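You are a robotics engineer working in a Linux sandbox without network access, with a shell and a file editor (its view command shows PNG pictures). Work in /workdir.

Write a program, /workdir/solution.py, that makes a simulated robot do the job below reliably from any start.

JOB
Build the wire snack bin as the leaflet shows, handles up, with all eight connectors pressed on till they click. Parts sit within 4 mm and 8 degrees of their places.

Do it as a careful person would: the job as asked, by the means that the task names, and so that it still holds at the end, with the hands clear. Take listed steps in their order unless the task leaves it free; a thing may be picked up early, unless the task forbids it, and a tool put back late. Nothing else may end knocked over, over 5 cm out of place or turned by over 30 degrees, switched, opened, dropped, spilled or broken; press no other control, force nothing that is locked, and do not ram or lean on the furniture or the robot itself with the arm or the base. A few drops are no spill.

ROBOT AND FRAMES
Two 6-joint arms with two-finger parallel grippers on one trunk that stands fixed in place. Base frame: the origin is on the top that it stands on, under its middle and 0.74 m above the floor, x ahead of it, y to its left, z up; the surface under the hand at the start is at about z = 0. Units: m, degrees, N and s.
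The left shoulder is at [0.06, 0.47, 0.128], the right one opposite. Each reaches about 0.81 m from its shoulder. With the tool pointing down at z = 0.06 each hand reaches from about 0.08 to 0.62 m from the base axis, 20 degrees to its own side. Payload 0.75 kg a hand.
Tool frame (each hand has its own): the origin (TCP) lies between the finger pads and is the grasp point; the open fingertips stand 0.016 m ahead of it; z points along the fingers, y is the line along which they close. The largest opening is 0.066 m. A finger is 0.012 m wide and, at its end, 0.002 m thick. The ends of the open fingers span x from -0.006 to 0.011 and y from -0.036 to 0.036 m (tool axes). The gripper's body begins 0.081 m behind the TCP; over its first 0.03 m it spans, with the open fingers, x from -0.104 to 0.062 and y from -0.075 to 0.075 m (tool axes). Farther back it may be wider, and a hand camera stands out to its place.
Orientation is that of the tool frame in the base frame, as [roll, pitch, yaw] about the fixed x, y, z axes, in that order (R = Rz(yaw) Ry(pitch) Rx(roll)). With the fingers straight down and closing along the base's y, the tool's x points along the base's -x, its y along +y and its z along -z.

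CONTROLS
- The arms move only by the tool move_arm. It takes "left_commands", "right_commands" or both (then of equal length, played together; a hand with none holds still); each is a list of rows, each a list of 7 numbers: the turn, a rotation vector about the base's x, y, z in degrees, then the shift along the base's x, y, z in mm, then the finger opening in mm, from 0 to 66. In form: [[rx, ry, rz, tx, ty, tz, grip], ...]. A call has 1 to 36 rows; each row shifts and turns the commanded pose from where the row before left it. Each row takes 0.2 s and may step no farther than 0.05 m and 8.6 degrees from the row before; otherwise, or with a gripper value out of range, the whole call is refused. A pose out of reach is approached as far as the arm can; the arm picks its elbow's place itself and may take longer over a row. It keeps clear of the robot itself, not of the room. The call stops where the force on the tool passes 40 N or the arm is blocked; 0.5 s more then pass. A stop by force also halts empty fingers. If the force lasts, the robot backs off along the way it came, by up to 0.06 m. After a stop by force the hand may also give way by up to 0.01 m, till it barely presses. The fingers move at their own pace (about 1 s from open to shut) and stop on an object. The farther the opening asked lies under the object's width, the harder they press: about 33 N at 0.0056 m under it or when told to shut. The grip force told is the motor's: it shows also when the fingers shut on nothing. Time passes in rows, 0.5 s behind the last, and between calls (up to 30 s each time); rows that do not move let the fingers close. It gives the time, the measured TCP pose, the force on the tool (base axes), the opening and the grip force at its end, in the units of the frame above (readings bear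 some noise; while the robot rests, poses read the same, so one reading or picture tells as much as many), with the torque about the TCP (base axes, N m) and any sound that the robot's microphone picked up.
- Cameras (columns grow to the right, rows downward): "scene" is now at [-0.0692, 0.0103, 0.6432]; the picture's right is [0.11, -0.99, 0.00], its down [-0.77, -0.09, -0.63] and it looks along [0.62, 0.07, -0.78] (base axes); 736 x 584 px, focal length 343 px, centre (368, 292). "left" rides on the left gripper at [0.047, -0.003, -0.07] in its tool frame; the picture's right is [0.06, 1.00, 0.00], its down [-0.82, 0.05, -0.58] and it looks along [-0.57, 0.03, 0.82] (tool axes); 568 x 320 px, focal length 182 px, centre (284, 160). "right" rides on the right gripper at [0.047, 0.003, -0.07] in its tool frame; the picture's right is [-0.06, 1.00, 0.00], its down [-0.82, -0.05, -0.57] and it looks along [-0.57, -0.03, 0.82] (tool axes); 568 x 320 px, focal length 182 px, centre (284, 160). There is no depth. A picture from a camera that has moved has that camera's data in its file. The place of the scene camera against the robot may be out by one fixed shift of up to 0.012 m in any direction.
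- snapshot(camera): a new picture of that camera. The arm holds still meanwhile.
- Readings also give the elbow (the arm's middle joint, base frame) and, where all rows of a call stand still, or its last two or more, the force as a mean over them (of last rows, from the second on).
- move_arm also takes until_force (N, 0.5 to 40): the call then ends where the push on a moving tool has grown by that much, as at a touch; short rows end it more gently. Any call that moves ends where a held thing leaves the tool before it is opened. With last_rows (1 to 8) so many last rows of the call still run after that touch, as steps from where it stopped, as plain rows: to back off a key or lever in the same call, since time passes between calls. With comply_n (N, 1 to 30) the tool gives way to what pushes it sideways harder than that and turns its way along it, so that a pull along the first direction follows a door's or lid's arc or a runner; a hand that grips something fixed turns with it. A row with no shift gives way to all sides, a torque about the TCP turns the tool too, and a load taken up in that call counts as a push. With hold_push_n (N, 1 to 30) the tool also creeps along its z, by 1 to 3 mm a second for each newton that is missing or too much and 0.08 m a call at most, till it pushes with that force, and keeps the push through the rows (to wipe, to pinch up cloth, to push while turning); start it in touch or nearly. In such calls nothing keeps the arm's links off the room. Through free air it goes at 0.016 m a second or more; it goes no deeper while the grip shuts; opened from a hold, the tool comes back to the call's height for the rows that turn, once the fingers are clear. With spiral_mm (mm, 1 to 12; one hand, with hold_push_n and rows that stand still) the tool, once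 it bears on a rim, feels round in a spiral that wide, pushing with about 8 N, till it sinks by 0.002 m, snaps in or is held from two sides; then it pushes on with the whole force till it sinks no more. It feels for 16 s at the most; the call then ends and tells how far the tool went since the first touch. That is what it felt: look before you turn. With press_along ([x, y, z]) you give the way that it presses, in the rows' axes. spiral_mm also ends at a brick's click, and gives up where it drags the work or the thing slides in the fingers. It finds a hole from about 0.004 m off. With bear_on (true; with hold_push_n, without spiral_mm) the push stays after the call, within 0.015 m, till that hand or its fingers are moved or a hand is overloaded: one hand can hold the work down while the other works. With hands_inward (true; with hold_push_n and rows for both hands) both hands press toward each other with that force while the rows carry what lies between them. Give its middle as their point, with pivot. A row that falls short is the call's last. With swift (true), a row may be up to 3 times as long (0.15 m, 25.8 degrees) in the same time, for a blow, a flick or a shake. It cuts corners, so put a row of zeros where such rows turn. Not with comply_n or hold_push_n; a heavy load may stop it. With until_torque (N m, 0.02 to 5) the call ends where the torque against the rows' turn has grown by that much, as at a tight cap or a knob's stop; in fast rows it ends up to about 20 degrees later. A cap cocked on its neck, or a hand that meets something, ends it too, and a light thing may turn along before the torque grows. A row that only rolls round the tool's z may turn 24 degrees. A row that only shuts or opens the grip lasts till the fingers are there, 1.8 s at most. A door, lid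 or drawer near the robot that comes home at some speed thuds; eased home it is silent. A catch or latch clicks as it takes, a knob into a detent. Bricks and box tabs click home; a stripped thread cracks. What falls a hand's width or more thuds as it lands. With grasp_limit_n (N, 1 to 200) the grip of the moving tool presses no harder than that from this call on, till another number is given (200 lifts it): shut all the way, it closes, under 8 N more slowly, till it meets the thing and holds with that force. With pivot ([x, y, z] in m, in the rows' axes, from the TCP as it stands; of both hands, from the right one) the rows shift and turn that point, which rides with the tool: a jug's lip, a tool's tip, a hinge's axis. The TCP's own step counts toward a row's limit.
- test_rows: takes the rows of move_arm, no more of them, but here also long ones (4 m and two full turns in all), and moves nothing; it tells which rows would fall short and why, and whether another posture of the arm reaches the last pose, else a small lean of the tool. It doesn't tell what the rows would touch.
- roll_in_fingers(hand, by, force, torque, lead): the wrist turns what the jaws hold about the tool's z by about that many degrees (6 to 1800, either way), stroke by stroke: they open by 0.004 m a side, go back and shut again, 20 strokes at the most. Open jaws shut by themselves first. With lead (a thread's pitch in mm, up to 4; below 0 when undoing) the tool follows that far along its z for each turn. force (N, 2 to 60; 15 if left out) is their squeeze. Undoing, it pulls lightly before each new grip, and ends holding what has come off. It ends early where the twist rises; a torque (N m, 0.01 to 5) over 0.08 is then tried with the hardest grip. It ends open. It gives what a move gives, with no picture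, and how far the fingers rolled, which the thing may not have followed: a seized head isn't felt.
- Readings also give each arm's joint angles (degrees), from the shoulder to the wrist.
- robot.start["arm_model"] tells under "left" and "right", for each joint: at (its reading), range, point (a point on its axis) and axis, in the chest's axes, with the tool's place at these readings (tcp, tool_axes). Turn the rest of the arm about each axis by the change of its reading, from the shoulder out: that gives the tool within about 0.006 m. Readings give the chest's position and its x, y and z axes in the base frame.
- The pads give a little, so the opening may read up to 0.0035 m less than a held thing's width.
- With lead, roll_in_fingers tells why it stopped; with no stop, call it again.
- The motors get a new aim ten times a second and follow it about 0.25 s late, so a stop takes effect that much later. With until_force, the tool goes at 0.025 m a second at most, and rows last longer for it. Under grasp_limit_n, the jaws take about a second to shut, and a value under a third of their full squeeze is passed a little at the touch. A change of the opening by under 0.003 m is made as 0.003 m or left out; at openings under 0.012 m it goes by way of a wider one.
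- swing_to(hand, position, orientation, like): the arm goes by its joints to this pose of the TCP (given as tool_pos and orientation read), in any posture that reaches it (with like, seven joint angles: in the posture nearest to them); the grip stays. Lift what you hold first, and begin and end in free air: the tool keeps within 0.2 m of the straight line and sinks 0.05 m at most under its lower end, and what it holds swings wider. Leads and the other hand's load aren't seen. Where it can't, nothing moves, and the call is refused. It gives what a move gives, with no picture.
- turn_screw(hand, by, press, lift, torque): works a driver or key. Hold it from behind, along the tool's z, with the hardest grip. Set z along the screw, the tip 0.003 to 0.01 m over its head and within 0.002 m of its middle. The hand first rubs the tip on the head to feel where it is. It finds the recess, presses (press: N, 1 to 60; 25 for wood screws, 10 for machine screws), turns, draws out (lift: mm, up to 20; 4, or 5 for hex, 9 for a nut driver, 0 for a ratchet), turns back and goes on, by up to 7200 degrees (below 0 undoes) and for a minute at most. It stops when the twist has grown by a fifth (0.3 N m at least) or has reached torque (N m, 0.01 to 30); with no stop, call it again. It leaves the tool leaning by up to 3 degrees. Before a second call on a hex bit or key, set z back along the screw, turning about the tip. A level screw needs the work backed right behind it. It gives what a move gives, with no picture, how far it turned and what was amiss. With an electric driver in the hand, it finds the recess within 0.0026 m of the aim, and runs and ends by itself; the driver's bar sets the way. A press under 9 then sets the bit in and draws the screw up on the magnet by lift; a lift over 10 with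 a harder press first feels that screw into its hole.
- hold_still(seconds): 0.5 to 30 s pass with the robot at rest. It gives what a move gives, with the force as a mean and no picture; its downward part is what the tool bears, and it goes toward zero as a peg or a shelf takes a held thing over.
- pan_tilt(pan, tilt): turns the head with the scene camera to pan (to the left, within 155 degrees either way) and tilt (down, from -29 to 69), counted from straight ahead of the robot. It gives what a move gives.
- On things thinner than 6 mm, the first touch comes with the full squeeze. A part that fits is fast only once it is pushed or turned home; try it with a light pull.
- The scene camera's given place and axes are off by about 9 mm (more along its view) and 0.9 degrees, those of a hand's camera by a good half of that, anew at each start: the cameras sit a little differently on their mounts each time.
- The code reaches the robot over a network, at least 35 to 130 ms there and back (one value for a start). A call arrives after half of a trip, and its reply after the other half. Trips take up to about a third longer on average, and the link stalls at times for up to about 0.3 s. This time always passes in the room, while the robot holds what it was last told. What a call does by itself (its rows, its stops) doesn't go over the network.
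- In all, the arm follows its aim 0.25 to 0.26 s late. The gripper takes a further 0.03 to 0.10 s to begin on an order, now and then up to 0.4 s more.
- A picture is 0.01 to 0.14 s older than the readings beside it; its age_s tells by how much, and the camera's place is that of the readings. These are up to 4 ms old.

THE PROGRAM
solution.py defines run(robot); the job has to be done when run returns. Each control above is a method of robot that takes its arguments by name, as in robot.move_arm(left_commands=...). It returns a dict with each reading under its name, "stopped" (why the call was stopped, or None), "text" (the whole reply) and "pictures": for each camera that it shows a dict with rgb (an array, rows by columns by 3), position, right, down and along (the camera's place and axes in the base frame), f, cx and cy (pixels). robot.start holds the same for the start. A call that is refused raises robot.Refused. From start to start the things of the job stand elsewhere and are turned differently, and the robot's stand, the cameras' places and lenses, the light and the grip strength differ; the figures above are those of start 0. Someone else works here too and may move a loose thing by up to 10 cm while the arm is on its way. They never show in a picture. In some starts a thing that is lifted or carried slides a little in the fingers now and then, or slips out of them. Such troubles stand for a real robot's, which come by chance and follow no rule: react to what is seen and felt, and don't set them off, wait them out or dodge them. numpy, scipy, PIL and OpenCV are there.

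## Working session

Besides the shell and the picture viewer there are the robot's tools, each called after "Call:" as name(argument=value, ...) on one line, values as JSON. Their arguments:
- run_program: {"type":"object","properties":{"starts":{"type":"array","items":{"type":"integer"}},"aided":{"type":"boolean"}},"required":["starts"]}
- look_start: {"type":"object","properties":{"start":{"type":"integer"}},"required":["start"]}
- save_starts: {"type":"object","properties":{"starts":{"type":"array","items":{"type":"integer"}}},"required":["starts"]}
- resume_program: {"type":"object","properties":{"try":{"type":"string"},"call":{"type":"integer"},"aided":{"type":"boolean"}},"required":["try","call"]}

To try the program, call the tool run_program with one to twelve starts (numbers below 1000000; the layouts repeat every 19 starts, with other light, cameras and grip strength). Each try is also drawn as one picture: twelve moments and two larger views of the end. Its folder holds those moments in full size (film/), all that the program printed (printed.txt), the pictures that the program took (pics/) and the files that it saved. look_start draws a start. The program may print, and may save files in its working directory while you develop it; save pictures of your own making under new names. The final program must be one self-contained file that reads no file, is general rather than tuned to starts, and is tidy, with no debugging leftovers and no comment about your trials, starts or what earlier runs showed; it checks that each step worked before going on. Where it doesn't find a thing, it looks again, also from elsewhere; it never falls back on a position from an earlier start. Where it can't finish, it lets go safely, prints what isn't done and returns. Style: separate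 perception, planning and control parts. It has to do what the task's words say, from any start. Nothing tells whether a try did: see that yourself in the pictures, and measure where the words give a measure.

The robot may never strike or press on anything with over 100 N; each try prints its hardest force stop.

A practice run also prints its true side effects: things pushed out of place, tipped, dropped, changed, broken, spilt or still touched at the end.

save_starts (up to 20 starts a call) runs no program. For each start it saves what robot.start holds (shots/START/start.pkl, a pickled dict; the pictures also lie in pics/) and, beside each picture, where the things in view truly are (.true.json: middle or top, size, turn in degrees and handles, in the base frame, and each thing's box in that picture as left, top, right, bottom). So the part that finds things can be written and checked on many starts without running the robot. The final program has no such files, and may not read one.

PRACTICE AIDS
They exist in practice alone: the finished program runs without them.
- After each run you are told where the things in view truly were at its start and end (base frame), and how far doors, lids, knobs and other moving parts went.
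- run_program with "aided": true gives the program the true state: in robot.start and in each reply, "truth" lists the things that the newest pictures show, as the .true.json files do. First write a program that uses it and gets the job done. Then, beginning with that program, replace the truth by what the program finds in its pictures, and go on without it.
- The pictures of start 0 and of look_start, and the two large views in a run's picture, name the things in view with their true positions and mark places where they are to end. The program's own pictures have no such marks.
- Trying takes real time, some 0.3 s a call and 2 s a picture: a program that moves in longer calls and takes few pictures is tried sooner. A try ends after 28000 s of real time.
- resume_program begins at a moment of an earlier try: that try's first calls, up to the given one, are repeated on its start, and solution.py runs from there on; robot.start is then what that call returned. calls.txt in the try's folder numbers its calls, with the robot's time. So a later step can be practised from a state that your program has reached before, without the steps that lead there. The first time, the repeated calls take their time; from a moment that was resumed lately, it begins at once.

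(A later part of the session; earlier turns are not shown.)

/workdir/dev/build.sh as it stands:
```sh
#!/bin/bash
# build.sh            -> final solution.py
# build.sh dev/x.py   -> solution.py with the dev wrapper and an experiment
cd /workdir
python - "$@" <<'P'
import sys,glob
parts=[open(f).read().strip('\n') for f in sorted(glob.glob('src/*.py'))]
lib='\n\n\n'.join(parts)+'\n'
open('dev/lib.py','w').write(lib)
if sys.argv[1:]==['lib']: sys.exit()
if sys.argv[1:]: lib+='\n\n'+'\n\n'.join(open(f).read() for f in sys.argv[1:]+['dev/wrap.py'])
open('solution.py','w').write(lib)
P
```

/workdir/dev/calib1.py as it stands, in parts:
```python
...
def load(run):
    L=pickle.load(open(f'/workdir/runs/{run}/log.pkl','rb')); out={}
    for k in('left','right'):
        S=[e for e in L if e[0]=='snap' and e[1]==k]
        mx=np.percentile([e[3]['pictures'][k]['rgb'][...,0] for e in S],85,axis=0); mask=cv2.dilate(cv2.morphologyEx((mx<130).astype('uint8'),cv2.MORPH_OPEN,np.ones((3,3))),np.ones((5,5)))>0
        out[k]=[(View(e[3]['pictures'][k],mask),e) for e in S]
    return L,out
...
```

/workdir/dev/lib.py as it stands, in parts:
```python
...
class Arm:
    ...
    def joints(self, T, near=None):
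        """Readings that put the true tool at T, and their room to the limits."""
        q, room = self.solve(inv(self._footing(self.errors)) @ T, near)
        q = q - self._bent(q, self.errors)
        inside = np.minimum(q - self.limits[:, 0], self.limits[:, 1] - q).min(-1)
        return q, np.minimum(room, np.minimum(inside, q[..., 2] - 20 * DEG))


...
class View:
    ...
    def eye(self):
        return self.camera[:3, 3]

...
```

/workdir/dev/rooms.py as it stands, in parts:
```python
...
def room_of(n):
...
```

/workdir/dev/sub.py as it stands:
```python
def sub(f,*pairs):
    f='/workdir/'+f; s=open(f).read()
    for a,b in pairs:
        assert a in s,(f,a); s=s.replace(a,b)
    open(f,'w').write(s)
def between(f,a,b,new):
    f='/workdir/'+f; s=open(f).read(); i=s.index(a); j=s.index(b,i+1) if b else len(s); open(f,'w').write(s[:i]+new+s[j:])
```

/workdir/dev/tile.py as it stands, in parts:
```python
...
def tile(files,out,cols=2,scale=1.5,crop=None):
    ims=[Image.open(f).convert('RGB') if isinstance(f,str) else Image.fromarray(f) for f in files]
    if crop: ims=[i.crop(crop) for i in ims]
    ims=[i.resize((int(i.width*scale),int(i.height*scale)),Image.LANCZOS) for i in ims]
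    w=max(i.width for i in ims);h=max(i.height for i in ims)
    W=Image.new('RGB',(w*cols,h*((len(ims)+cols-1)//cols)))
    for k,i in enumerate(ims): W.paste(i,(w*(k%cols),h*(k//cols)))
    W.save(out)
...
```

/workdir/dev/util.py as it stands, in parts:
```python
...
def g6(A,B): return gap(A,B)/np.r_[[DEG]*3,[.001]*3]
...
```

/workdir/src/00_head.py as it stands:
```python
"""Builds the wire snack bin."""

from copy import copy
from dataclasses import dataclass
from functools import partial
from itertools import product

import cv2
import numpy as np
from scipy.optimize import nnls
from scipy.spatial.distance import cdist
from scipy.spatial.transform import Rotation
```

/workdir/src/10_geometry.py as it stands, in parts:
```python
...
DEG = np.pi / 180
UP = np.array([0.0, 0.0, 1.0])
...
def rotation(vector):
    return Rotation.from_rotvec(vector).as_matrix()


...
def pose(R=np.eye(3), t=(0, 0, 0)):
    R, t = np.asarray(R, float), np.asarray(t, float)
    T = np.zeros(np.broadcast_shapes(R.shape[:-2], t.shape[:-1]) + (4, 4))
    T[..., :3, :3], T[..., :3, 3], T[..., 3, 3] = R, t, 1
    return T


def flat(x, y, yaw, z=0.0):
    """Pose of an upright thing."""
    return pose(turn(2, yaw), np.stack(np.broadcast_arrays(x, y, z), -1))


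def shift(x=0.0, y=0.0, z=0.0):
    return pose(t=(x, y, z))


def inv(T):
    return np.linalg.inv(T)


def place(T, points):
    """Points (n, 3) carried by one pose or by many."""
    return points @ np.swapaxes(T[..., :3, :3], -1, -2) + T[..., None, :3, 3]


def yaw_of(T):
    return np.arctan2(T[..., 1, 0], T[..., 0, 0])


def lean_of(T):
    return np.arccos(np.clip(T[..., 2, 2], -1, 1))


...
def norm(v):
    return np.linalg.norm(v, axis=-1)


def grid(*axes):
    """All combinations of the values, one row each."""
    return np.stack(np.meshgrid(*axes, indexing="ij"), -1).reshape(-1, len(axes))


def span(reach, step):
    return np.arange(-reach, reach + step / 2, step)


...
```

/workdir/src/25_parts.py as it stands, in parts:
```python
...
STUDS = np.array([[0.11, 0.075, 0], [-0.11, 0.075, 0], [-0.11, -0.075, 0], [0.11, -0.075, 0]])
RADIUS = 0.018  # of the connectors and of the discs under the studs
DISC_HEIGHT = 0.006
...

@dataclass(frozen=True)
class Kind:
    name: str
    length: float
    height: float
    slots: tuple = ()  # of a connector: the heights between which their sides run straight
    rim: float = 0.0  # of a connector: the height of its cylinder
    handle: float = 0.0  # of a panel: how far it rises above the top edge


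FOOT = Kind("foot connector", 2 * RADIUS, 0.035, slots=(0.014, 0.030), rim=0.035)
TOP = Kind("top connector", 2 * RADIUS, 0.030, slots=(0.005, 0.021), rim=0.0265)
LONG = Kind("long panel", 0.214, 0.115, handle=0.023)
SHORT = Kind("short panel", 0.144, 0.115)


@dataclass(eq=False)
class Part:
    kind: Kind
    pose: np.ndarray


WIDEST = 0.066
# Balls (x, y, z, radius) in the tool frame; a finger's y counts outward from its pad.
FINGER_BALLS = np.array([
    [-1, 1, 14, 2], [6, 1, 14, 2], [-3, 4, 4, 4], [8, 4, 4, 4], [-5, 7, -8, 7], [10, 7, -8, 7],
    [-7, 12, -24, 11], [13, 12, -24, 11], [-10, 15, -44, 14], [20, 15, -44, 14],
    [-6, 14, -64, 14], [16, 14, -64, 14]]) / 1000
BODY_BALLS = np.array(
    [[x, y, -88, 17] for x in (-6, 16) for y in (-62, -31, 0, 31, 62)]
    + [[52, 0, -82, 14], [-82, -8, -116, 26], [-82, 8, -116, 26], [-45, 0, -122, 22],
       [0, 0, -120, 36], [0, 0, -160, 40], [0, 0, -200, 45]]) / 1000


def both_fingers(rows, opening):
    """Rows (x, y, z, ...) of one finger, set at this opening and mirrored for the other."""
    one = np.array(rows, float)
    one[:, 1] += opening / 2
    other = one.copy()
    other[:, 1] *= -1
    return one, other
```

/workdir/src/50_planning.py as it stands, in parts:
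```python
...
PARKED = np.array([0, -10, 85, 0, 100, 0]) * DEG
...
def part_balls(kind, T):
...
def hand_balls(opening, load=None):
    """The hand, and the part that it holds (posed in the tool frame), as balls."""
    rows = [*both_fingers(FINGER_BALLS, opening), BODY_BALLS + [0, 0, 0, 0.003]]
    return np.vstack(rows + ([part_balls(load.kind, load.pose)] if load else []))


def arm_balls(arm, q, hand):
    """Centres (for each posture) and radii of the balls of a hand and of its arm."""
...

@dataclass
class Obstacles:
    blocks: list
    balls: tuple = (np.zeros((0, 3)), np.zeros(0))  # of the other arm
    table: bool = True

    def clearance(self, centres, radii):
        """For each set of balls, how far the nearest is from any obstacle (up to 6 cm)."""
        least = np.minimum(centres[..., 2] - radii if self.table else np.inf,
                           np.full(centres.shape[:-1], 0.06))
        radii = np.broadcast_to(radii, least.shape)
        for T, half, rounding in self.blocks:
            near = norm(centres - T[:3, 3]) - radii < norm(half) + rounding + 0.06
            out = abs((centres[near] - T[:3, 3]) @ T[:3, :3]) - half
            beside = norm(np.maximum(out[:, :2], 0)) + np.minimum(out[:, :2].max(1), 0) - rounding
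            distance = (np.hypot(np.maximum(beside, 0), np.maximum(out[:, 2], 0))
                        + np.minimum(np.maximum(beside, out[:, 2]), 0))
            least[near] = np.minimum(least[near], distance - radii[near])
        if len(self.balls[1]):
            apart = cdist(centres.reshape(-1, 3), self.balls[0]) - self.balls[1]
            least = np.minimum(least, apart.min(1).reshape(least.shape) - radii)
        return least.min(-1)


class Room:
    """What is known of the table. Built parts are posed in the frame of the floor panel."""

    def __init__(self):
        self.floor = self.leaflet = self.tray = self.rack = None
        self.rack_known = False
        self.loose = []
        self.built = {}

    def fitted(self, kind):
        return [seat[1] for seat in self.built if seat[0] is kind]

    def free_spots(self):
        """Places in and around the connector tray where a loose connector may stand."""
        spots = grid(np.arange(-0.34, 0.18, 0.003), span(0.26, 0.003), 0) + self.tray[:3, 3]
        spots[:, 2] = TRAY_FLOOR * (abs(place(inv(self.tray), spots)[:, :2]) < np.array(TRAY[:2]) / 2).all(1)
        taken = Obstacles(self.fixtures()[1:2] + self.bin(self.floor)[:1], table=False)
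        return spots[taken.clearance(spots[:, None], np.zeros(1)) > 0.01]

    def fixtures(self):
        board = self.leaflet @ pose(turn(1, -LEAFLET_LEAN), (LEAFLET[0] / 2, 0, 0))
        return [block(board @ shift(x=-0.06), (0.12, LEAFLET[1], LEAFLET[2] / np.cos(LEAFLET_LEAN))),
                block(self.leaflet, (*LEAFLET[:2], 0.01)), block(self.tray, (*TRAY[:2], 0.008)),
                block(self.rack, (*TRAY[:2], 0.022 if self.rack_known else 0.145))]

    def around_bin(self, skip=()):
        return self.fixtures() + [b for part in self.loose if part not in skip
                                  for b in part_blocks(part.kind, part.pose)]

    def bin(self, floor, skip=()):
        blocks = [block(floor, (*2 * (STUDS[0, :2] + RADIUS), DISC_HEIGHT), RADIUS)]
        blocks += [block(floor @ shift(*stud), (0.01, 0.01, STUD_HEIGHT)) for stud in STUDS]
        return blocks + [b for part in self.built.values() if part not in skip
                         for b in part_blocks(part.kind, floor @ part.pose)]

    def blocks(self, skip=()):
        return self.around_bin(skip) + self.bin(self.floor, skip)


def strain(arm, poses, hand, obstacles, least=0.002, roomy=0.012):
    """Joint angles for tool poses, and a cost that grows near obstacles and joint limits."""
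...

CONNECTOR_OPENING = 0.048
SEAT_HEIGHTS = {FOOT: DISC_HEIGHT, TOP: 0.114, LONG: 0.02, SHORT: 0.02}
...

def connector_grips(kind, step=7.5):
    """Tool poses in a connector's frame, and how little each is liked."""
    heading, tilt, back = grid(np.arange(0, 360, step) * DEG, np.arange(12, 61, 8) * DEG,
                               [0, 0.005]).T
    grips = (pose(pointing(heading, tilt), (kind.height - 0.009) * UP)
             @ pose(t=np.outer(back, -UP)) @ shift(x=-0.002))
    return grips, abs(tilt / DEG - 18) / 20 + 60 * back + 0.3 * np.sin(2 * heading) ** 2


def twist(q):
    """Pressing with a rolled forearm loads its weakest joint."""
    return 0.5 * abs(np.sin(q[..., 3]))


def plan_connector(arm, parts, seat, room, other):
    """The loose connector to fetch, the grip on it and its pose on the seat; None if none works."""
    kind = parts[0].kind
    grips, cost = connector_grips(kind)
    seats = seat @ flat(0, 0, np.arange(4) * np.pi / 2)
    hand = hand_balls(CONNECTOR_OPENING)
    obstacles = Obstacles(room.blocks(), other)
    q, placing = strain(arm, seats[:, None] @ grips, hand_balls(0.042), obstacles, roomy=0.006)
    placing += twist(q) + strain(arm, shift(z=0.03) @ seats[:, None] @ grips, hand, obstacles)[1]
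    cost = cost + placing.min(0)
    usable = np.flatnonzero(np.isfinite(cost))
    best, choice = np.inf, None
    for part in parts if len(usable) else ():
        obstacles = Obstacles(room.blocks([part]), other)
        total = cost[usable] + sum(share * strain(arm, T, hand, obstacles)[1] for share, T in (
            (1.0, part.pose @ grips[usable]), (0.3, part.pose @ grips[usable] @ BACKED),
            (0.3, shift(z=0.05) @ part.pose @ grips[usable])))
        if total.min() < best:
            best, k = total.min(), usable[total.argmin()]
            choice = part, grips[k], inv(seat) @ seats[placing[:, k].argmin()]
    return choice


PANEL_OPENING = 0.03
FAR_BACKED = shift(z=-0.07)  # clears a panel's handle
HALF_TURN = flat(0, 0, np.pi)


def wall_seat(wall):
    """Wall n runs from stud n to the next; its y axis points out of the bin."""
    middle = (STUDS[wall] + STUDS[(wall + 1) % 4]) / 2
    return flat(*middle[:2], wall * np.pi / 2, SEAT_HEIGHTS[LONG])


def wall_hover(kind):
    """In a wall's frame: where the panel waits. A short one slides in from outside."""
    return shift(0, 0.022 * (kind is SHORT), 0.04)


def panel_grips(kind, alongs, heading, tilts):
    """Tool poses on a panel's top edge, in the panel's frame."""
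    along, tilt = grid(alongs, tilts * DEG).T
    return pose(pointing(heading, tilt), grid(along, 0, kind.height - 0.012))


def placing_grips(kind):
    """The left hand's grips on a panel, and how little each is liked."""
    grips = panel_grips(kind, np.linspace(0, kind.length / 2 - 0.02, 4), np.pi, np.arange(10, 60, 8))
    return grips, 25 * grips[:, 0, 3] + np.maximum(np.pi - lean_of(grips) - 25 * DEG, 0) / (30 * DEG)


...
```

```bash
cd /workdir && awk '/^54 sink/,/^71 drag/' runs/010_start1/trace.txt | cut -c1-130;  awk '/^151 sink/,/^165 let/' runs/010_start1/trace.txt | cut -c1-130; cat dev/t_plan.py dev/rooms.py dev/t_why.py
```

```text
54 sink left wall 119 cpu 13
      55 [ 0.23 -0.11 -0.15 -1.05  1.08 19.55] F [ 1.  -1.8  2. ] w 34.9
      56 [ 0.26  0.19 -0.03 -1.68  0.84 16.39] F [-0.7  0.9  1. ] w 34.9
      57 [ 0.12  0.31 -0.13 -1.34  0.11 13.74] F [-0.6  0.   1. ] w 34.9
      58 [-0.25 -0.03  0.11  1.23 -1.12 11.1 ] F [ 1.  -0.2  0.6] w 34.9
      59 [-0.18  0.01  0.27  0.92 -0.43  9.68] F [ 0.7 -0.9  1.6] w 34.9
      60 [-0.09 -0.08 -0.25  0.64 -0.24  8.42] F [ 0.9 -1.   2.3] w 34.9
      61 [-0.22 -0.17 -0.33  0.67 -0.44  6.85] F [-0.9  1.9  7.1] w 34.9
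      62 [-0.29 -0.2  -0.35  0.8  -0.64  5.18] F [-4.4  4.5 12.9] w 34.9
62 press left wall 130 cpu 13
      63 [-0.55 -0.43 -0.32  1.42 -0.67  4.45] F [-0.3  1.4 15.4] w 34.9
      64 [-0.62 -0.44 -0.33  1.2  -0.56  4.45] F [ 1.2 -2.1 14.9] w 34.9
      65 [-0.67 -0.52 -0.33  1.34 -0.53  4.  ] F [ 2.8 -2.1 15.5] w 34.9
      66 [-0.84 -0.31  2.64  1.21 -0.32  2.01] F [ 6.5 -6.1 15.4] w 34.9
   ! 67 heard: snap
      67 [-0.89 -0.17 -1.68  1.02 -0.34 -0.15] F [ 0.9 -3.4 17.9] w 35.2
      68 [-0.84 -0.2  -1.98  0.75 -0.2  -0.32] F [-0.5 -2.5 26.1] w 34.9
      69 [-0.67 -0.32 -0.68  0.68 -0.37 -0.64] F [-0.9  0.2  8.1] w 34.9
69 let_go left wall 142 cpu 14
      70 [-0.09  0.38 -0.13 -1.42  1.86 -2.92] F [0.4 0.6 0.9] w 48.0
71 drag_floor wall 144 cpu 14
151 sink left wall 329 cpu 23
      152 [-0.58  0.08 -0.37 -0.71 -1.39 23.47] F [ 1.7 -0.9  1.5] w 34.6
      153 [-0.11 -0.03  0.01  0.04 -0.34 18.37] F [ 0.2 -0.6  1.8] w 34.6
      154 [ 0.52  0.13 -0.12 -1.34  0.26 12.67] F [-0.8  1.7  0.8] w 34.6
      155 [ 0.1  -0.58 -0.05  1.14 -0.86 10.1 ] F [0.9 0.  1.6] w 34.6
      156 [ 0.12 -0.53  0.11  0.82 -0.69  8.54] F [ 2.4 -1.9  2.2] w 34.6
      157 [ 0.08 -0.57  0.2   0.79 -0.71  6.95] F [ 1.2 -0.9  5.2] w 34.6
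      158 [ 0.08 -0.57  0.21  0.83 -0.68  6.89] F [ 2.5 -0.4  6.8] w 34.6
      159 [-0.01 -0.62  0.3   0.91 -0.84  5.48] F [ 0.6  0.1 10.6] w 34.6
159 press left wall 348 cpu 23
      160 [-0.05 -0.69  0.33  0.92 -0.64  3.91] F [ 0.7  2.3 16.6] w 34.6
      161 [-0.18 -0.73  0.39  1.   -0.91  4.02] F [-3.4  3.8 12. ] w 34.6
      162 [-0.11 -0.82  0.47  0.97 -0.53  2.03] F [ 1.9 -3.1 14.8] w 34.6
   ! 163 heard: snap
      163 [-0.01 -0.9   2.32  0.86  0.07  0.21] F [ 4.9 -2.8 23.5] w 34.6
      164 [ 0.01 -0.91  2.6   1.11  0.12 -0.08] F [ 2.6 -0.7 21.9] w 34.6
      165 [ 0.12 -0.48  0.98  0.14 -0.04 -0.37] F [-1.7  2.4  2.5] w 34.6
165 let_go left wall 362 cpu 23
import sys; sys.path.insert(0,'/workdir/dev')
from rooms import *
tl=lambda T:round(180-lean_of(T)/DEG)
for n in range(19):
    R,A,B=room_of(n); R.rack_known=True; other=arm_balls(B,PARKED,hand_balls(.066))
    try: R.floor=pickle.load(open(f'/tmp/site{n}.pkl','rb'))
    except Exception:
        c=int(norm(place(R.floor,STUDS)-A.shoulder).argmin()); R.built[FOOT,c]=Part(FOOT,connector_seat(FOOT,c))
        for i in range(3):
            p=plan_drag(A,R,other)
            if not p: break
            R.floor=p[2][-1]; print('   drag',R.floor[:2,3],round(yaw_of(R.floor)/DEG),site_cost(A,R.floor[None],R),'%.1f'%time.process_time())
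        pickle.dump(R.floor,open(f'/tmp/site{n}.pkl','wb'))
    f=[]
    for c in range(4):
        p=plan_connector(A,[x for x in R.loose if x.kind is FOOT],R.floor@connector_seat(FOOT,c),R,other); f.append(p and tl(p[1]))
    for c in range(4): R.built[FOOT,c]=Part(FOOT,connector_seat(FOOT,c))
    R.loose=[p for p in R.loose if p.kind is not FOOT]; o=[]; t0=time.time()
    for w in 0,2,1,3:
        k=(LONG,SHORT)[w%2]; r=plan_panel(B,A,[p for p in R.loose if p.kind is k],R.floor@wall_seat(w),R)
        if r is None: o.append('NONE'); R.loose.remove([p for p in R.loose if p.kind is k][0])
        else:
            R.loose.remove(r.part); o.append('g%d t%d/%d st%s %d'%(tl(r.give),tl(r.take),r.take[0,3]*1000,np.round(r.station[:3,3]*100).astype(int),yaw_of(r.station)/DEG))
        R.built[k,w]=Part(k,wall_seat(w))
    t=[]
    for c in range(4):
        p=plan_connector(A,[x for x in R.loose if x.kind is TOP],R.floor@top_seat(R,c),R,other); t.append(p and tl(p[1]))
        if p: R.loose.remove(p[0])
        R.built[TOP,c]=Part(TOP,connector_seat(TOP,c))
    print(n,f,' | '.join(o),t,'%.1f'%(time.time()-t0))
import sys; sys.path.insert(0,'/workdir/dev')
from util import *
KINDS={'foot connector':FOOT,'top connector':TOP,'long wire panel':LONG,'short wire panel':SHORT}
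def room_of(n):
    st=pickle.load(open(f'/workdir/shots/{n}/start.pkl','rb')); R=Room(); v=View(st['pictures']['scene'],'scene')
    e=Eyes(None,[],R); e.sight_fixtures(v)
    for t in things(n):
        T=flat(*t['centre'][:2],t['yaw']*DEG,t['foot_top_z'][0]); Q=T@flat(0,0,-np.pi/2)
        if t['name'] in KINDS: R.loose.append(Part(KINDS[t['name']],T))
        if 'floor' in t['name']: R.floor=T
        if 'leaf' in t['name']: R.leaflet=Q
        if t['name']=='connector tray': R.tray=Q
        if t['name']=='panel tray': R.rack=Q
    return R,Arm(st,'left'),Arm(st,'right')
if __name__=='__main__':
  for n in range(19):
    R,A,B=room_of(n); other=arm_balls(B,PARKED,hand_balls(.066)); t0=time.time()
    c=int(norm(place(R.floor,STUDS)-A.shoulder).argmin()); R.built[FOOT,c]=Part(FOOT,connector_seat(FOOT,c)); o=[]
    for i in range(3):
        p=plan_drag(A,R,other)
        if not p: break
        o.append(np.round(g6(R.floor,p[2][-1])[2:5])); R.floor=p[2][-1]
    t1=time.time(); tl=[]
    for c in range(4):
        p=plan_connector(A,[x for x in R.loose if x.kind is FOOT],R.floor@connector_seat(FOOT,c),R,other); tl.append(p and round(180-lean_of(p[1])/DEG))
    print(n,*o,'site',R.floor[:2,3],round(yaw_of(R.floor)/DEG),'far %.3f'%norm((place(R.floor,STUDS)-A.shoulder)[:,:2]).max(),tl,'%.1f %.1f'%(t1-t0,time.time()-t1))
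import sys; sys.path.insert(0,'/workdir/dev')
from rooms import *
def top(R,A,B):
    im=np.full((500,560,3),255,np.uint8); P=lambda p:(int((0.6-p[1])*500),int((0.85-p[0])*500))
    for T,h,r in R.blocks():
        c=place(T,grid([-1,1],[-1,1],[-1,1])*(h+[r,r,0])); c=c[c[:,2]>-.05]
        cv2.polylines(im,[cv2.convexHull(np.array([P(p) for p in c]))],True,(0,0,0),1)
    for i,s in enumerate(place(R.floor,STUDS)): cv2.putText(im,str(i),P(s),0,.5,(255,0,0),1)
    for a in A,B: cv2.circle(im,P(a.shoulder),5,(0,0,255),-1); cv2.circle(im,P(a.shoulder),int(.59*500),(0,0,255),1)
    return im
ims=[]
for n,w in (4,1),(8,1),(10,1),(12,3),(14,1),(15,1):
    R,A,B=room_of(n); R.rack_known=True; R.floor=pickle.load(open(f'/tmp/site{n}.pkl','rb'))
    for c in range(4): R.built[FOOT,c]=Part(FOOT,connector_seat(FOOT,c))
    R.loose=[p for p in R.loose if p.kind is not FOOT and p.kind is not LONG]
    for k in 0,2: R.built[LONG,k]=Part(LONG,wall_seat(k))
    takes=panel_grips(SHORT,[0],np.pi,np.arange(10,55,7.5)); hand=hand_balls(PANEL_OPENING); O=Obstacles(R.blocks())
    print(n,w)
    for s in np.eye(4),HALF_TURN:
      for Bk in np.eye(4),FAR_BACKED:
        q,room=A.joints(R.floor@wall_seat(w)@s@takes@Bk); print('  room',np.round(room/DEG),'clear',np.round(O.clearance(*arm_balls(A,q,hand))*1000))
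    im=top(R,A,B); cv2.putText(im,f'{n} wall {w}',(5,20),0,.6,(0,0,0)); ims.append(im)
tile(ims,'/tmp/a.png',3,1)
```

```bash
cd /workdir && dev/build.sh lib && ls /tmp/site*.pkl | wc -l && time python dev/t_plan.py 2>&1 | cut -c1-220 && python dev/t_why.py | head -32
```

```text
19
0 [20, 20, 20, 20] g50 t26/0 st[36 10 17] 75 | g57 t18/0 st[36 10 17] 105 | g65 t18/0 st[36 10 17] 105 | g57 t26/0 st[36 10 17] 75 [20, 20, 20, 20] 2.4
1 [20, 20, 20, 20] g57 t18/0 st[36 10 17] 105 | g50 t26/0 st[36 10 17] 75 | g65 t26/0 st[36  4 17] 119 | g57 t26/0 st[36 10 17] 75 [20, 20, 20, 20] 2.2
2 [20, 20, 20, 20] g50 t26/0 st[36 10 17] 75 | g50 t26/0 st[36 10 17] 75 | g57 t26/0 st[36 10 17] 75 | g57 t26/0 st[36 10 17] 75 [20, 20, 20, 20] 2.1
3 [20, 20, 20, 20] g50 t26/0 st[36 10 17] 75 | g50 t26/0 st[36 10 17] 75 | g57 t26/0 st[36 10 21] 105 | g57 t26/0 st[36 10 21] 105 [20, 20, 20, 20] 2.4
4 [20, 52, 20, 20] g35 t42/0 st[36 10 17] 59 | g28 t42/0 st[36 -8 17] 105 | NONE | g50 t34/0 st[36 -2 17] 119 [20, None, 28, 20] 1.5
5 [20, 20, 20, 20] g57 t18/0 st[36 10 17] 105 | g50 t26/0 st[36 10 17] 75 | g65 t26/0 st[36  4 17] 119 | g65 t26/0 st[36  4 17] 119 [20, 20, 20, 20] 2.3
6 [20, 20, 20, 20] g50 t26/0 st[36 10 17] 75 | g42 t34/0 st[36 10 21] 75 | g50 t34/0 st[36 -2 17] 119 | g50 t34/0 st[36 -2 17] 119 [20, 20, 20, 20] 2.0
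7 [20, 20, 20, 20] g57 t18/0 st[36 10 17] 105 | g42 t34/0 st[36 10 21] 75 | g65 t18/0 st[36 10 17] 105 | g50 t34/0 st[36 -2 17] 119 [20, 20, 20, 20] 2.3
8 [20, 28, 20, 20] g35 t34/28 st[36 10 17] 75 | g57 t18/0 st[36 10 17] 105 | g50 t34/0 st[36 10 21] 75 | g65 t18/0 st[36 10 17] 105 [20, 36, 20, 20] 2.2
9 [20, 20, 20, 20] g65 t18/0 st[36 10 17] 105 | g50 t26/0 st[36 10 17] 75 | g57 t26/0 st[36 10 17] 75 | g57 t26/0 st[36 10 17] 75 [20, 20, 20, 20] 2.1
10 [20, 44, 20, 20] g42 t34/0 st[36 10 21] 75 | g57 t18/0 st[36 10 17] 105 | NONE | g65 t18/0 st[36 10 17] 105 [20, None, 28, 20] 1.9
11 [20, 20, 20, 20] g65 t18/0 st[36 10 17] 105 | g50 t26/0 st[36 10 17] 75 | g65 t18/0 st[36 10 17] 105 | g50 t34/0 st[36 -2 17] 119 [20, 20, 20, 20] 2.2
12 [20, 20, 20, 20] g65 t18/0 st[36 10 17] 105 | g57 t18/0 st[36 10 17] 105 | g50 t34/0 st[36 -2 17] 119 | g65 t18/0 st[36 10 17] 105 [20, 28, 20, 20] 2.1
13 [20, 20, 20, 20] g65 t18/0 st[36 10 17] 105 | g50 t26/0 st[36 10 17] 75 | g65 t18/0 st[36 10 17] 105 | g57 t26/0 st[36 10 17] 75 [20, 20, 20, 20] 2.3
14 [20, 20, 20, 20] g50 t26/0 st[36 10 17] 75 | g42 t34/0 st[36 10 21] 75 | g57 t26/0 st[36 10 17] 75 | g50 t34/0 st[36 -2 17] 119 [20, 20, 20, 20] 2.2
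15 [20, 36, 20, 20] g42 t34/0 st[36 10 21] 75 | g57 t18/0 st[36 10 17] 105 | g65 t26/0 st[36 10 21] 105 | g65 t18/0 st[36 10 17] 105 [20, None, 20, 20] 2.2
16 [20, 20, 20, 20] g57 t18/0 st[36 10 17] 105 | g50 t26/0 st[36 10 17] 75 | g65 t26/0 st[36  4 17] 119 | g57 t26/0 st[36 10 17] 75 [20, 20, 20, 20] 2.1
17 [20, 20, 20, 20] g57 t18/0 st[36 10 17] 105 | g50 t26/0 st[36 10 21] 90 | g65 t26/0 st[36  4 17] 119 | g57 t26/0 st[36 10 21] 105 [20, 20, 20, 20] 2.3
18 [20, 20, 20, 20] g65 t18/0 st[36 10 17] 105 | g35 t34/28 st[36 10 17] 75 | g65 t18/0 st[36 10 17] 105 | g65 t26/0 st[36  4 17] 119 [20, 20, 20, 20] 2.4
4 1
  room [-58. -65. -71. -77. -82. -87.] clear [-15. -13. -16. -12. -16. -14.]
  room [ -71.  -80.  -89.  -97. -104. -110.] clear [ -3.  -7.  -8. -12.  -6.  -9.]
  room [-41. -34. -28. -22. -17. -12.] clear [-12.  -9.  -6.   1.  -3.  -9.]
  room [-48. -39. -31. -23. -16.  -9.] clear [-3.  2.  7. 18. 27. 26.]
8 1
  room [-19. -23. -28. -32. -36. -39.] clear [-13. -21. -28. -34. -39. -44.]
  room [-31. -37. -43. -49. -54. -59.] clear [-10. -20. -28. -35. -41. -46.]
  room [ 7. 19. 27. 29. 31. 31.] clear [14. 25. 24. 14.  6. -2.]
  room [-14.  -2.  19.  29.  35.  36.] clear [16. 29. 44. 46. 37. 27.]
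10 1
  room [-54. -60. -65. -71. -76. -80.] clear [ -6. -11. -15. -12. -10. -10.]
  room [ -67.  -75.  -82.  -90.  -96. -102.] clear [ -3.  -8. -11. -11.  -8. -10.]
  room [-38. -32. -26. -21. -16. -12.] clear [-5. -3. -1.  2. -3. -9.]
  room [-45. -37. -30. -23. -16. -10.] clear [ 2.  6. 10. 18. 26. 25.]
12 3
  room [55. 48. 43. 38. 36. 36.] clear [39. 33. 24. 14.  6. -2.]
  room [49. 56. 54. 50. 47. 46.] clear [60. 60. 54. 46. 37. 27.]
  room [32. 30. 27. 19. 12.  5.] clear [39. 33. 24. 14.  6. -5.]
  room [ 28.  20.  11.   2.  -8. -19.] clear [ 60.  43.  20.  -1. -21. -38.]
14 1
  room [32. 35. 38. 39. 40. 41.] clear [15. 16. 17. 14.  6. -2.]
  room [20. 32. 41. 45. 46. 47.] clear [12. 18. 26. 33. 37. 27.]
  room [ -2. -13. -18. -22. -27. -31.] clear [ 1.  0.  4.  5. -2.  1.]
  room [-20. -27. -34. -40. -46. -51.] clear [ 7. 13. 18. 21.  9. -7.]
15 1
  room [-13. -18. -22. -26. -30. -33.] clear [-15. -20. -24. -29. -33. -38.]
  room [-25. -31. -37. -42. -47. -52.] clear [-13. -18. -24. -29. -35. -40.]
  room [19. 27. 30. 32. 33. 33.] clear [10. 18. 24. 14.  6. -2.]
  room [-9. 14. 26. 34. 37. 38.] clear [ 9. 24. 33. 41. 37. 27.]
real	1m38.737s
user	1m37.854s
sys	0m2.001s
```

View /tmp/a.png

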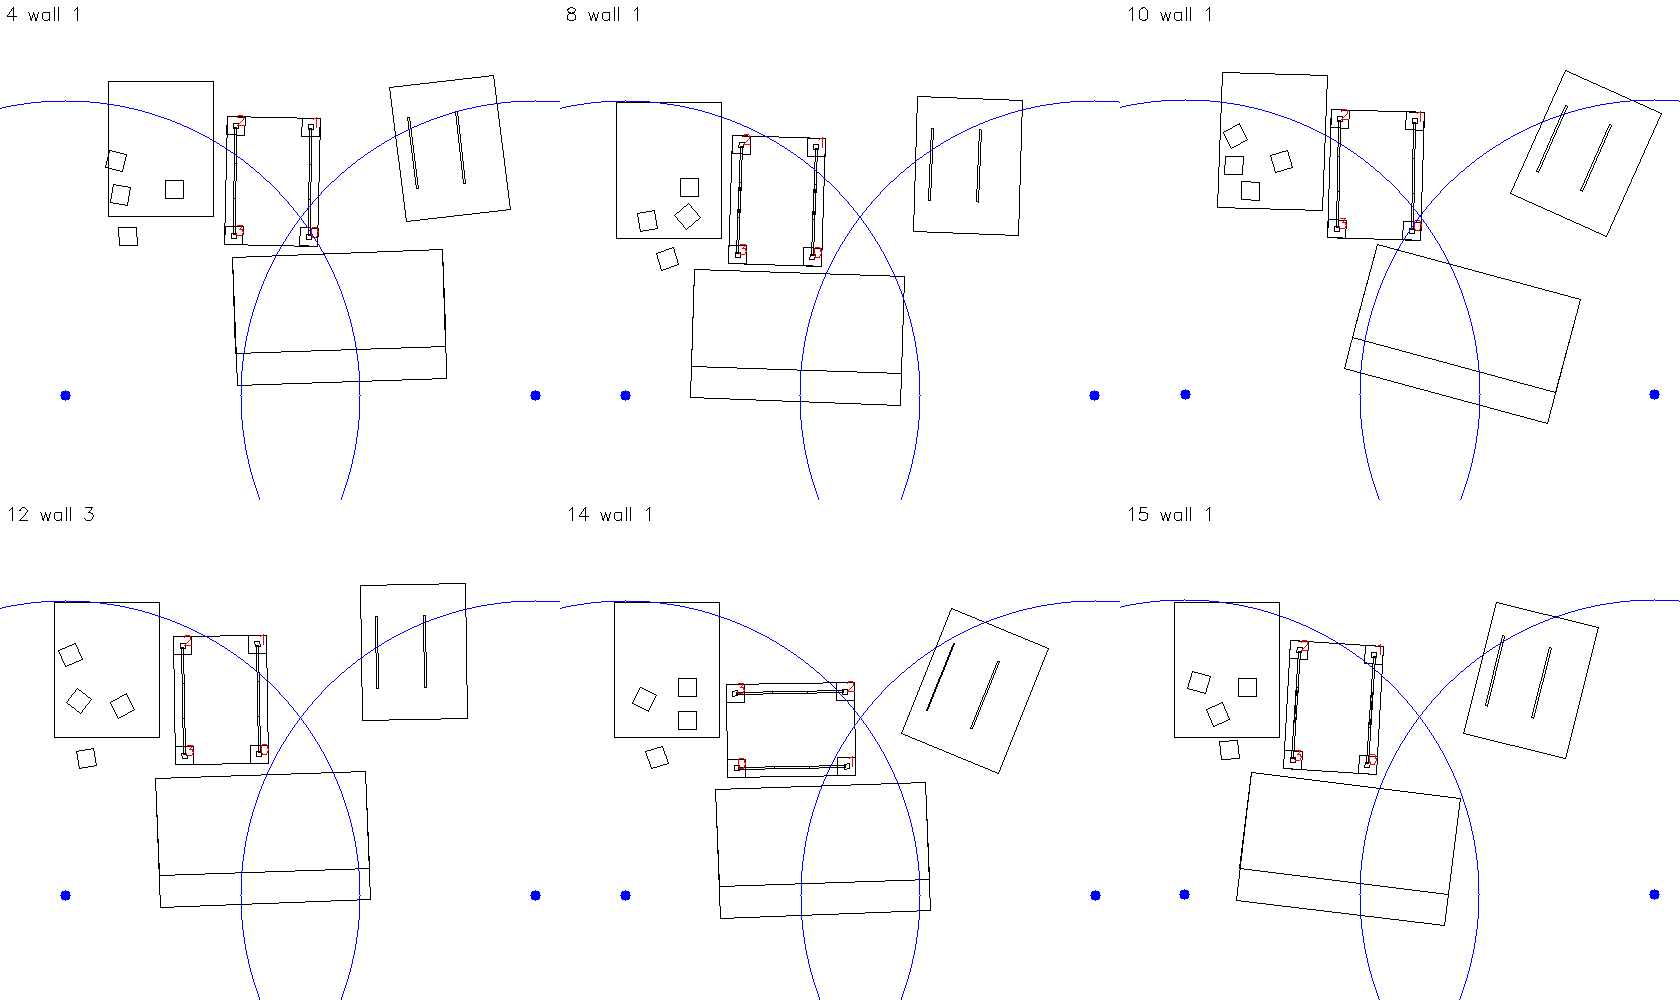

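```bash
cd /workdir && cp -r src /workdir/src_bak_010 && cat > /tmp/e1.py <<'E'
import sys; sys.path.insert(0,'/workdir/dev')
from sub import *
between('src/25_parts.py','@dataclass(frozen=True)\nclass Kind','WIDEST =','''@dataclass(frozen=True)
class Kind:
    name: str
    length: float
    height: float
    seat: float  # how high its underside sits in the finished bin
    engaged: float  # how far above that it first meets the parts below it
    slots: tuple = ()  # of a connector: the heights between which their sides run straight
    rim: float = 0.0  # of a connector: the height of its cylinder
    handle: float = 0.0  # of a panel: how far it rises above the top edge

    @property
    def opening(self):
        return 0.048 if self.slots else 0.03

    @property
    def backed(self):
        """In the tool frame: where the hand waits and looks before it grips such a part."""
        return shift(z=-0.045 if self.slots else -0.07)

    @property
    def turns(self):
        """The turns that leave it looking the same."""
        return flat(0, 0, np.arange(0, 360, 90 if self.slots else 180) * DEG)


FOOT = Kind("foot connector", 2 * RADIUS, 0.035, DISC_HEIGHT, 0.01, (0.014, 0.030), rim=0.035)
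TOP = Kind("top connector", 2 * RADIUS, 0.030, 0.112, 0.023, (0.005, 0.021), rim=0.0265)
LONG = Kind("long panel", 0.214, 0.115, 0.02, 0.021, handle=0.023)
SHORT = Kind("short panel", 0.144, 0.115, 0.02, 0.021)
# The leaflet's steps. Connector n sits over stud n; wall n runs from stud n to the next.
STEPS = (FOOT, (0, 1, 2, 3)), (LONG, (0, 2)), (SHORT, (1, 3)), (TOP, (0, 1, 2, 3))


def seat_of(kind, index):
    """A part's place in the frame of the floor panel. A wall's y axis points out of the bin."""
    if kind.slots:
        return shift(*STUDS[index, :2], kind.seat)
    middle = (STUDS[index] + STUDS[(index + 1) % 4]) / 2
    return flat(*middle[:2], index * np.pi / 2, kind.seat)


@dataclass(eq=False)
class Part:
    kind: Kind
    pose: np.ndarray
    home: np.ndarray = None  # of a part in a hand: where it was taken from


''')
sub('src/50_planning.py',
('''    def free_spots(self):''','''    def bare_seats(self):
        """The seats that are still empty, in the leaflet's order."""
        return [(kind, index) for kind, indices in STEPS for index in indices
                if (kind, index) not in self.built]

    def walls_at(self, corner):
        return [self.built[(LONG, SHORT)[wall % 2], wall] for wall in (corner, (corner - 1) % 4)]

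    def free_spots(self):'''))
between('src/50_planning.py','CONNECTOR_OPENING = 0.048','def connector_grips','')
between('src/50_planning.py','def plan_connector','def panel_grips','''def plan_connector(arm, parts, seat, room, other):
    """The loose connector to fetch for a seat and the grip on it; None if none works."""
    kind = parts[0].kind
    grips, cost = connector_grips(kind)
    seated = (seat @ kind.turns)[:, None] @ grips
    hand = hand_balls(kind.opening)
    obstacles = Obstacles(room.blocks(), other)
    q, placing = strain(arm, seated, hand_balls(0.042), obstacles, roomy=0.006)
    placing += twist(q) + strain(arm, shift(z=0.035) @ seated, hand, obstacles)[1]
    cost = cost + placing.min(0)
    usable = np.flatnonzero(np.isfinite(cost))
    best, choice = np.inf, None
    for part in parts if len(usable) else ():
        obstacles = Obstacles(room.blocks([part]), other)
        held = part.pose @ grips[usable]
        total = cost[usable] + sum(share * strain(arm, T, hand, obstacles)[1] for share, T in (
            (1.0, held), (0.3, held @ kind.backed), (0.3, shift(z=0.05) @ held)))
        if total.min() < best:
            best, choice = total.min(), (part, grips[usable[total.argmin()]])
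    return choice


def easiest_turn(arm, load, seat, obstacles):
    """Of the turns in which a held part fits a seat, the one that suits the arm; None if none does."""
    q, room = arm.joints(seat @ load.kind.turns @ inv(load.pose))
    clear = obstacles.clearance(*arm_balls(arm, q, hand_balls(load.kind.opening - 0.008)))
    ease = np.minimum(room / (25 * DEG), (clear + 0.003) / 0.012)
    if ease.max() < 0:
        return None
    return load.kind.turns[np.argmax(np.where(ease < 0, -np.inf, np.minimum(ease, 1) - 0.3 * twist(q)))]


def hover_of(kind):
    """In the frame of a seat: where its part waits. A short wall slides in from outside."""
    return shift(0, 0.022 * (kind is SHORT), 0.04)


''')
between('src/50_planning.py','@dataclass\nclass Relay',None,'''@dataclass
class Relay:
    """How a panel gets from the rack into the left hand."""
    part: Part
    station: np.ndarray  # the panel's pose when it changes hands
    grips: dict  # of each hand, in the panel's frame


def panel_strain(arm, panels, grips, obstacles):
    """For each pose of a panel and each grip on it, the cost of coming in and holding it."""
    held, hand = panels[:, None] @ grips, hand_balls(LONG.opening)
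    q, cost = strain(arm, held, hand, obstacles, 0.006, 0.03)
    return cost + 0.5 * twist(q) + 0.5 * strain(arm, held @ LONG.backed, hand, obstacles, 0.006, 0.03)[1]


def plan_panel(giver, taker, parts, seat, room):
    """The relay for one of the loose panels, or None."""
    kind = parts[0].kind
    gives = panel_grips(kind, [0.014 - kind.length / 2], 0, np.arange(20, 66, 7.5))
    takes, dislike = placing_grips(kind)
    hand, everything = hand_balls(kind.opening), Obstacles(room.blocks())
    hovering = (seat @ hover_of(kind) @ kind.turns)[:, None] @ takes
    placing = (panel_strain(taker, seat @ kind.turns, takes, everything) + dislike
               + 0.5 * strain(taker, hovering, hand, everything)[1])
    picking = np.vstack([panel_strain(giver, part.pose @ kind.turns, gives,
                                      Obstacles(room.blocks([part]))) for part in parts])
    x, y, yaw, z = grid([0.36, 0.42, 0.48], [-0.08, -0.02, 0.04, 0.1], np.arange(60, 121, 15) * DEG,
                        [0.17, 0.21]).T
    stations, balls = flat(x, y, yaw, z), part_balls(kind, np.eye(4))
    stations = stations[everything.clearance(place(stations, balls[:, :3]), balls[:, 3]) > 0.025]
    apart = np.array([np.minimum(*(Obstacles([], (place(give, hand[:, :3]), hand[:, 3]), False)
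                                   .clearance(place(T, hand[:, :3]), hand[:, 3])
                                   for T in (takes, takes @ kind.backed))) for give in gives])
    total = ((0.5 * panel_strain(giver, stations, gives, everything) + picking.min(0))[:, :, None]
             + (0.5 * panel_strain(taker, stations, takes, everything) + placing.min(0))[:, None]
             + np.where(apart < 0.015, np.inf, 40 * np.maximum(0.04 - apart, 0)))
    if not np.isfinite(total).any():
        return None
    station, give, take = np.unravel_index(total.argmin(), total.shape)
    part, spin = divmod(picking[:, give].argmin(), 2)
    parts[part].pose = parts[part].pose @ kind.turns[spin]
    return Relay(parts[part], stations[station], {giver.side: gives[give], taker.side: takes[take]})


def flush(held):
    """A panel's pose in the tool frame, laid into the plane between the pads."""
    normal = np.sign(held[1, 1]) * held[:3, 1]
    T = pose(rotation(np.cross(normal, [0, 1, 0]))) @ held
    T[1, 3] = 0
    return T


def top_entry(room, corner):
    """Where a top connector best meets two walls as they stand; its centre post has to miss both."""
    seat = seat_of(TOP, corner)
    entry = seat.copy()
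    for wall in room.walls_at(corner):
        outward = -(inv(wall.pose) @ seat @ shift(z=TOP.engaged))[1, 3]
        entry[:2, 3] += wall.pose[:2, 1] * max(outward, 0.5 * outward)
    return entry


def footprint(floors):
    points = np.vstack([np.linspace(STUDS[i - 1], STUDS[i], 7)[1:] for i in range(4)])
    return place(floors, points + 0.005 * UP), np.full(len(points), RADIUS)


def grips_on(kind, coarse=False):
    """The left hand's grips on a part as it sits in the bin, and how little each is liked."""
    if not kind.slots:
        grips, dislike = (values[::1 + coarse] for values in placing_grips(kind))
        return np.vstack(kind.turns[:, None] @ grips), np.tile(dislike, 2)
    grips, dislike = connector_grips(kind, 45 if coarse else 7.5)
    rows = np.arange(len(grips)).reshape(-1, 7, 2)
    rows = rows[1::2, 1:, 1] if coarse and kind is TOP else rows[:, 1::2, 0] if coarse else rows[..., 0]
    return grips[rows.ravel()], dislike[rows.ravel()]


def fitting_costs(arm, floors, room, seats):
    """How awkward each seat is for the arm to get at, with the floor panel at each of these poses."""
    leaflet, costs = Obstacles(room.fixtures()[:1]), []
    hand = np.array([[0, 0, -0.1, 0.05], [0, 0, -0.16, 0.043], [0, 0, -0.2, 0.048]])
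    for kind, index in seats:
        grips, dislike = grips_on(kind, coarse=True)
        tools = (floors @ seat_of(kind, index))[:, None] @ grips
        cost = np.maximum(*(strain(arm, shift(z=z) @ tools, hand, leaflet, roomy=0.025)[1]
                            for z in (0, 0.035)))
        costs.append(np.minimum((cost + dislike).min(1), 8))
    return np.array(costs)


def site_cost(arm, floors, room):
    """How awkward the rest of the job is, above all its next step, at each of these sites."""
    seats = room.bare_seats()
    costs = fitting_costs(arm, floors, room, seats)
    due = [kind is seats[0][0] for kind, _ in seats]
    return costs.max(0) + 0.2 * costs.sum(0) + costs[due].max(0)


def drag_grip(arm, way, room, other):
    """A foot, or once there are walls one of these, and a grip on it that can follow this way."""
    walls = [part for part in room.built.values() if not part.kind.slots]
    around, best, choice = Obstacles(room.around_bin(), other), 6, None
    for part in walls or room.built.values():
        grips, dislike = grips_on(part.kind)
        hand = hand_balls(part.kind.opening)
        free = Obstacles(room.bin(np.eye(4), [part])[1:]).clearance(
            place(part.pose @ grips, hand[:, :3]), hand[:, 3]) > 0.005
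        held = way[::5, None] @ part.pose @ grips
        q, costs = strain(arm, np.concatenate([held, held[[0, -1]] @ part.kind.backed]), hand, around,
                          0.005)
        smooth = abs(np.diff(q[:5], axis=0)).max((0, 2)) < 60 * DEG
        costs = np.where(free & smooth, dislike + costs.max(0), np.inf)
        if costs.min() < best:
            best, choice = costs.min(), (part, grips[costs.argmin()])
    return choice


def plan_drag(arm, room, other):
    """A fitted part, a grip on it and the floor panel's way to a better site; None if there is none."""
    around = Obstacles(room.around_bin(), table=False)
    x, y, yaw = *room.floor[:2, 3], yaw_of(room.floor)
    moves = grid(span(0.18, 0.009), span(0.216, 0.009), span(105, 7.5) * DEG)
    moves = moves[x + moves[:, 0] > room.leaflet[0, 3] + 0.18]
    floors = flat(*(moves + [x, y, yaw]).T)
    clear = around.clearance(*footprint(floors))
    seats = np.array([seat_of(*seat)[:3, 3] for seat in room.bare_seats()])
    far = norm(place(floors, seats) - arm.shoulder).max(1) + np.where(clear < 0.008, np.inf, 0)
    rows = np.argsort(far)[:min(3300, np.isfinite(far).sum())]
    rows = np.r_[rows[:200], rows[200:900:3], rows[900::12]]
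    moves = moves[rows]
    cost = (site_cost(arm, floors[rows], room) + 40 * np.maximum(0.02 - clear[rows], 0)
            + 0.1 * abs(moves[:, 2]))
    better = np.flatnonzero(cost < site_cost(arm, room.floor[None], room)[0] - 0.5)
    needed = min(0.008, around.clearance(*footprint(room.floor[None]))[0] - 0.002)
    share = np.linspace(0, 1, 21)[:, None]
    bow = 4 * share * (1 - share)
    tries = Counter()  # for each turn, so that the search does not dwell on one that cannot be made
    for k in better[np.argsort(cost[better])]:
        for shifting, turning, bulge in ((share, share, 0), (share ** 2, share ** 0.5, 0),
                                         (share ** 0.5, share ** 2, 0), (share, share, 0.04)):
            way = flat(*([x, y, yaw] + moves[k] * np.c_[shifting, shifting, turning]
                         + bulge * bow * [1, -1, 0]).T)
            if tries[moves[k, 2]] < 4 and around.clearance(*footprint(way)).min() >= needed:
                tries[moves[k, 2]] += 1
                choice = drag_grip(arm, way, room, other)
                if choice:
                    return *choice, way
                break
    return None
''')
sub('src/00_head.py',('from copy import copy','from collections import Counter\nfrom copy import copy'))
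E
python /tmp/e1.py && dev/build.sh lib && cat > dev/t_plan.py <<'E'
import sys; sys.path.insert(0,'/workdir/dev')
from rooms import *
tl=lambda T:round(180-lean_of(T)/DEG)
LIM=float(sys.argv[1])
for n in map(int,sys.argv[2:]) if sys.argv[2:] else range(19):
    R,A,B=room_of(n); R.rack_known=True; other=arm_balls(B,PARKED,hand_balls(.066)); o=[]; t0=time.time(); sited=False; failed=0
    def drag():
        for i in range(3):
            p=plan_drag(A,R,other)
            if not p: o.append('nodrag'); break
            o.append('DRAG(%s t%d %s)'%(p[0].kind.name[:4],tl(p[1]),np.round(g6(R.floor,p[2][-1])[2:5]).astype(int))); R.floor=p[2][-1]
            if due().min()<LIM and R.fitted(LONG): break
    def due():
        s=R.bare_seats(); s=[x for x in s if x[0] is s[0][0]]
        return fitting_costs(A,R.floor[None],R,s)[:,0]
    for it in range(16):
        if not R.bare_seats(): break
        if R.built and (not sited or due().min()>LIM or failed): drag(); sited=True
        c=due(); kind,i=R.bare_seats()[c.argmin()]; parts=[p for p in R.loose if p.kind is kind]
        if kind.slots: p=plan_connector(A,parts,R.floor@seat_of(kind,i),R,other); part=p and p[0]; t=p and tl(p[1])
        else: p=plan_panel(B,A,parts,R.floor@seat_of(kind,i),R); part=p and p.part; t=p and tl(p.grips['left'])
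        failed=not p; o.append('%s%d:%.1f/%s'%(kind.name[0],i,c.min(),t))
        if p: R.loose.remove(part); R.built[kind,i]=Part(kind,seat_of(kind,i))
    print(n,*o,'LEFT' if R.bare_seats() else '','%.0fs'%(time.time()-t0),flush=True)
E
(python dev/t_plan.py 4.5 4 10 15 8 0 1 2 3 5 > /tmp/p1.txt 2>&1 &  python dev/t_plan.py 4.5 6 7 9 11 12 13 14 16 17 18 > /tmp/p2.txt 2>&1; wait); cat /tmp/p1.txt /tmp/p2.txt
```

```text
Traceback (most recent call last):
  File "/workdir/dev/t_plan.py", line 2, in <module>
    from rooms import *
  File "/workdir/dev/rooms.py", line 2, in <module>
    from util import *
  File "/workdir/dev/util.py", line 2, in <module>
    from lib import *
  File "/workdir/dev/lib.py", line 1560, in <module>
    class Builder:
  File "/workdir/dev/lib.py", line 1746, in Builder
    def let_go(self, hand, opening, back=BACKED):
                                         ^^^^^^
NameError: name 'BACKED' is not defined. Did you mean: 'PARKED'?
Traceback (most recent call last):
  File "/workdir/dev/t_plan.py", line 2, in <module>
    from rooms import *
  File "/workdir/dev/rooms.py", line 2, in <module>
    from util import *
  File "/workdir/dev/util.py", line 2, in <module>
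    from lib import *
  File "/workdir/dev/lib.py", line 1560, in <module>
    class Builder:
  File "/workdir/dev/lib.py", line 1746, in Builder
    def let_go(self, hand, opening, back=BACKED):
                                         ^^^^^^
NameError: name 'BACKED' is not defined. Did you mean: 'PARKED'?
```

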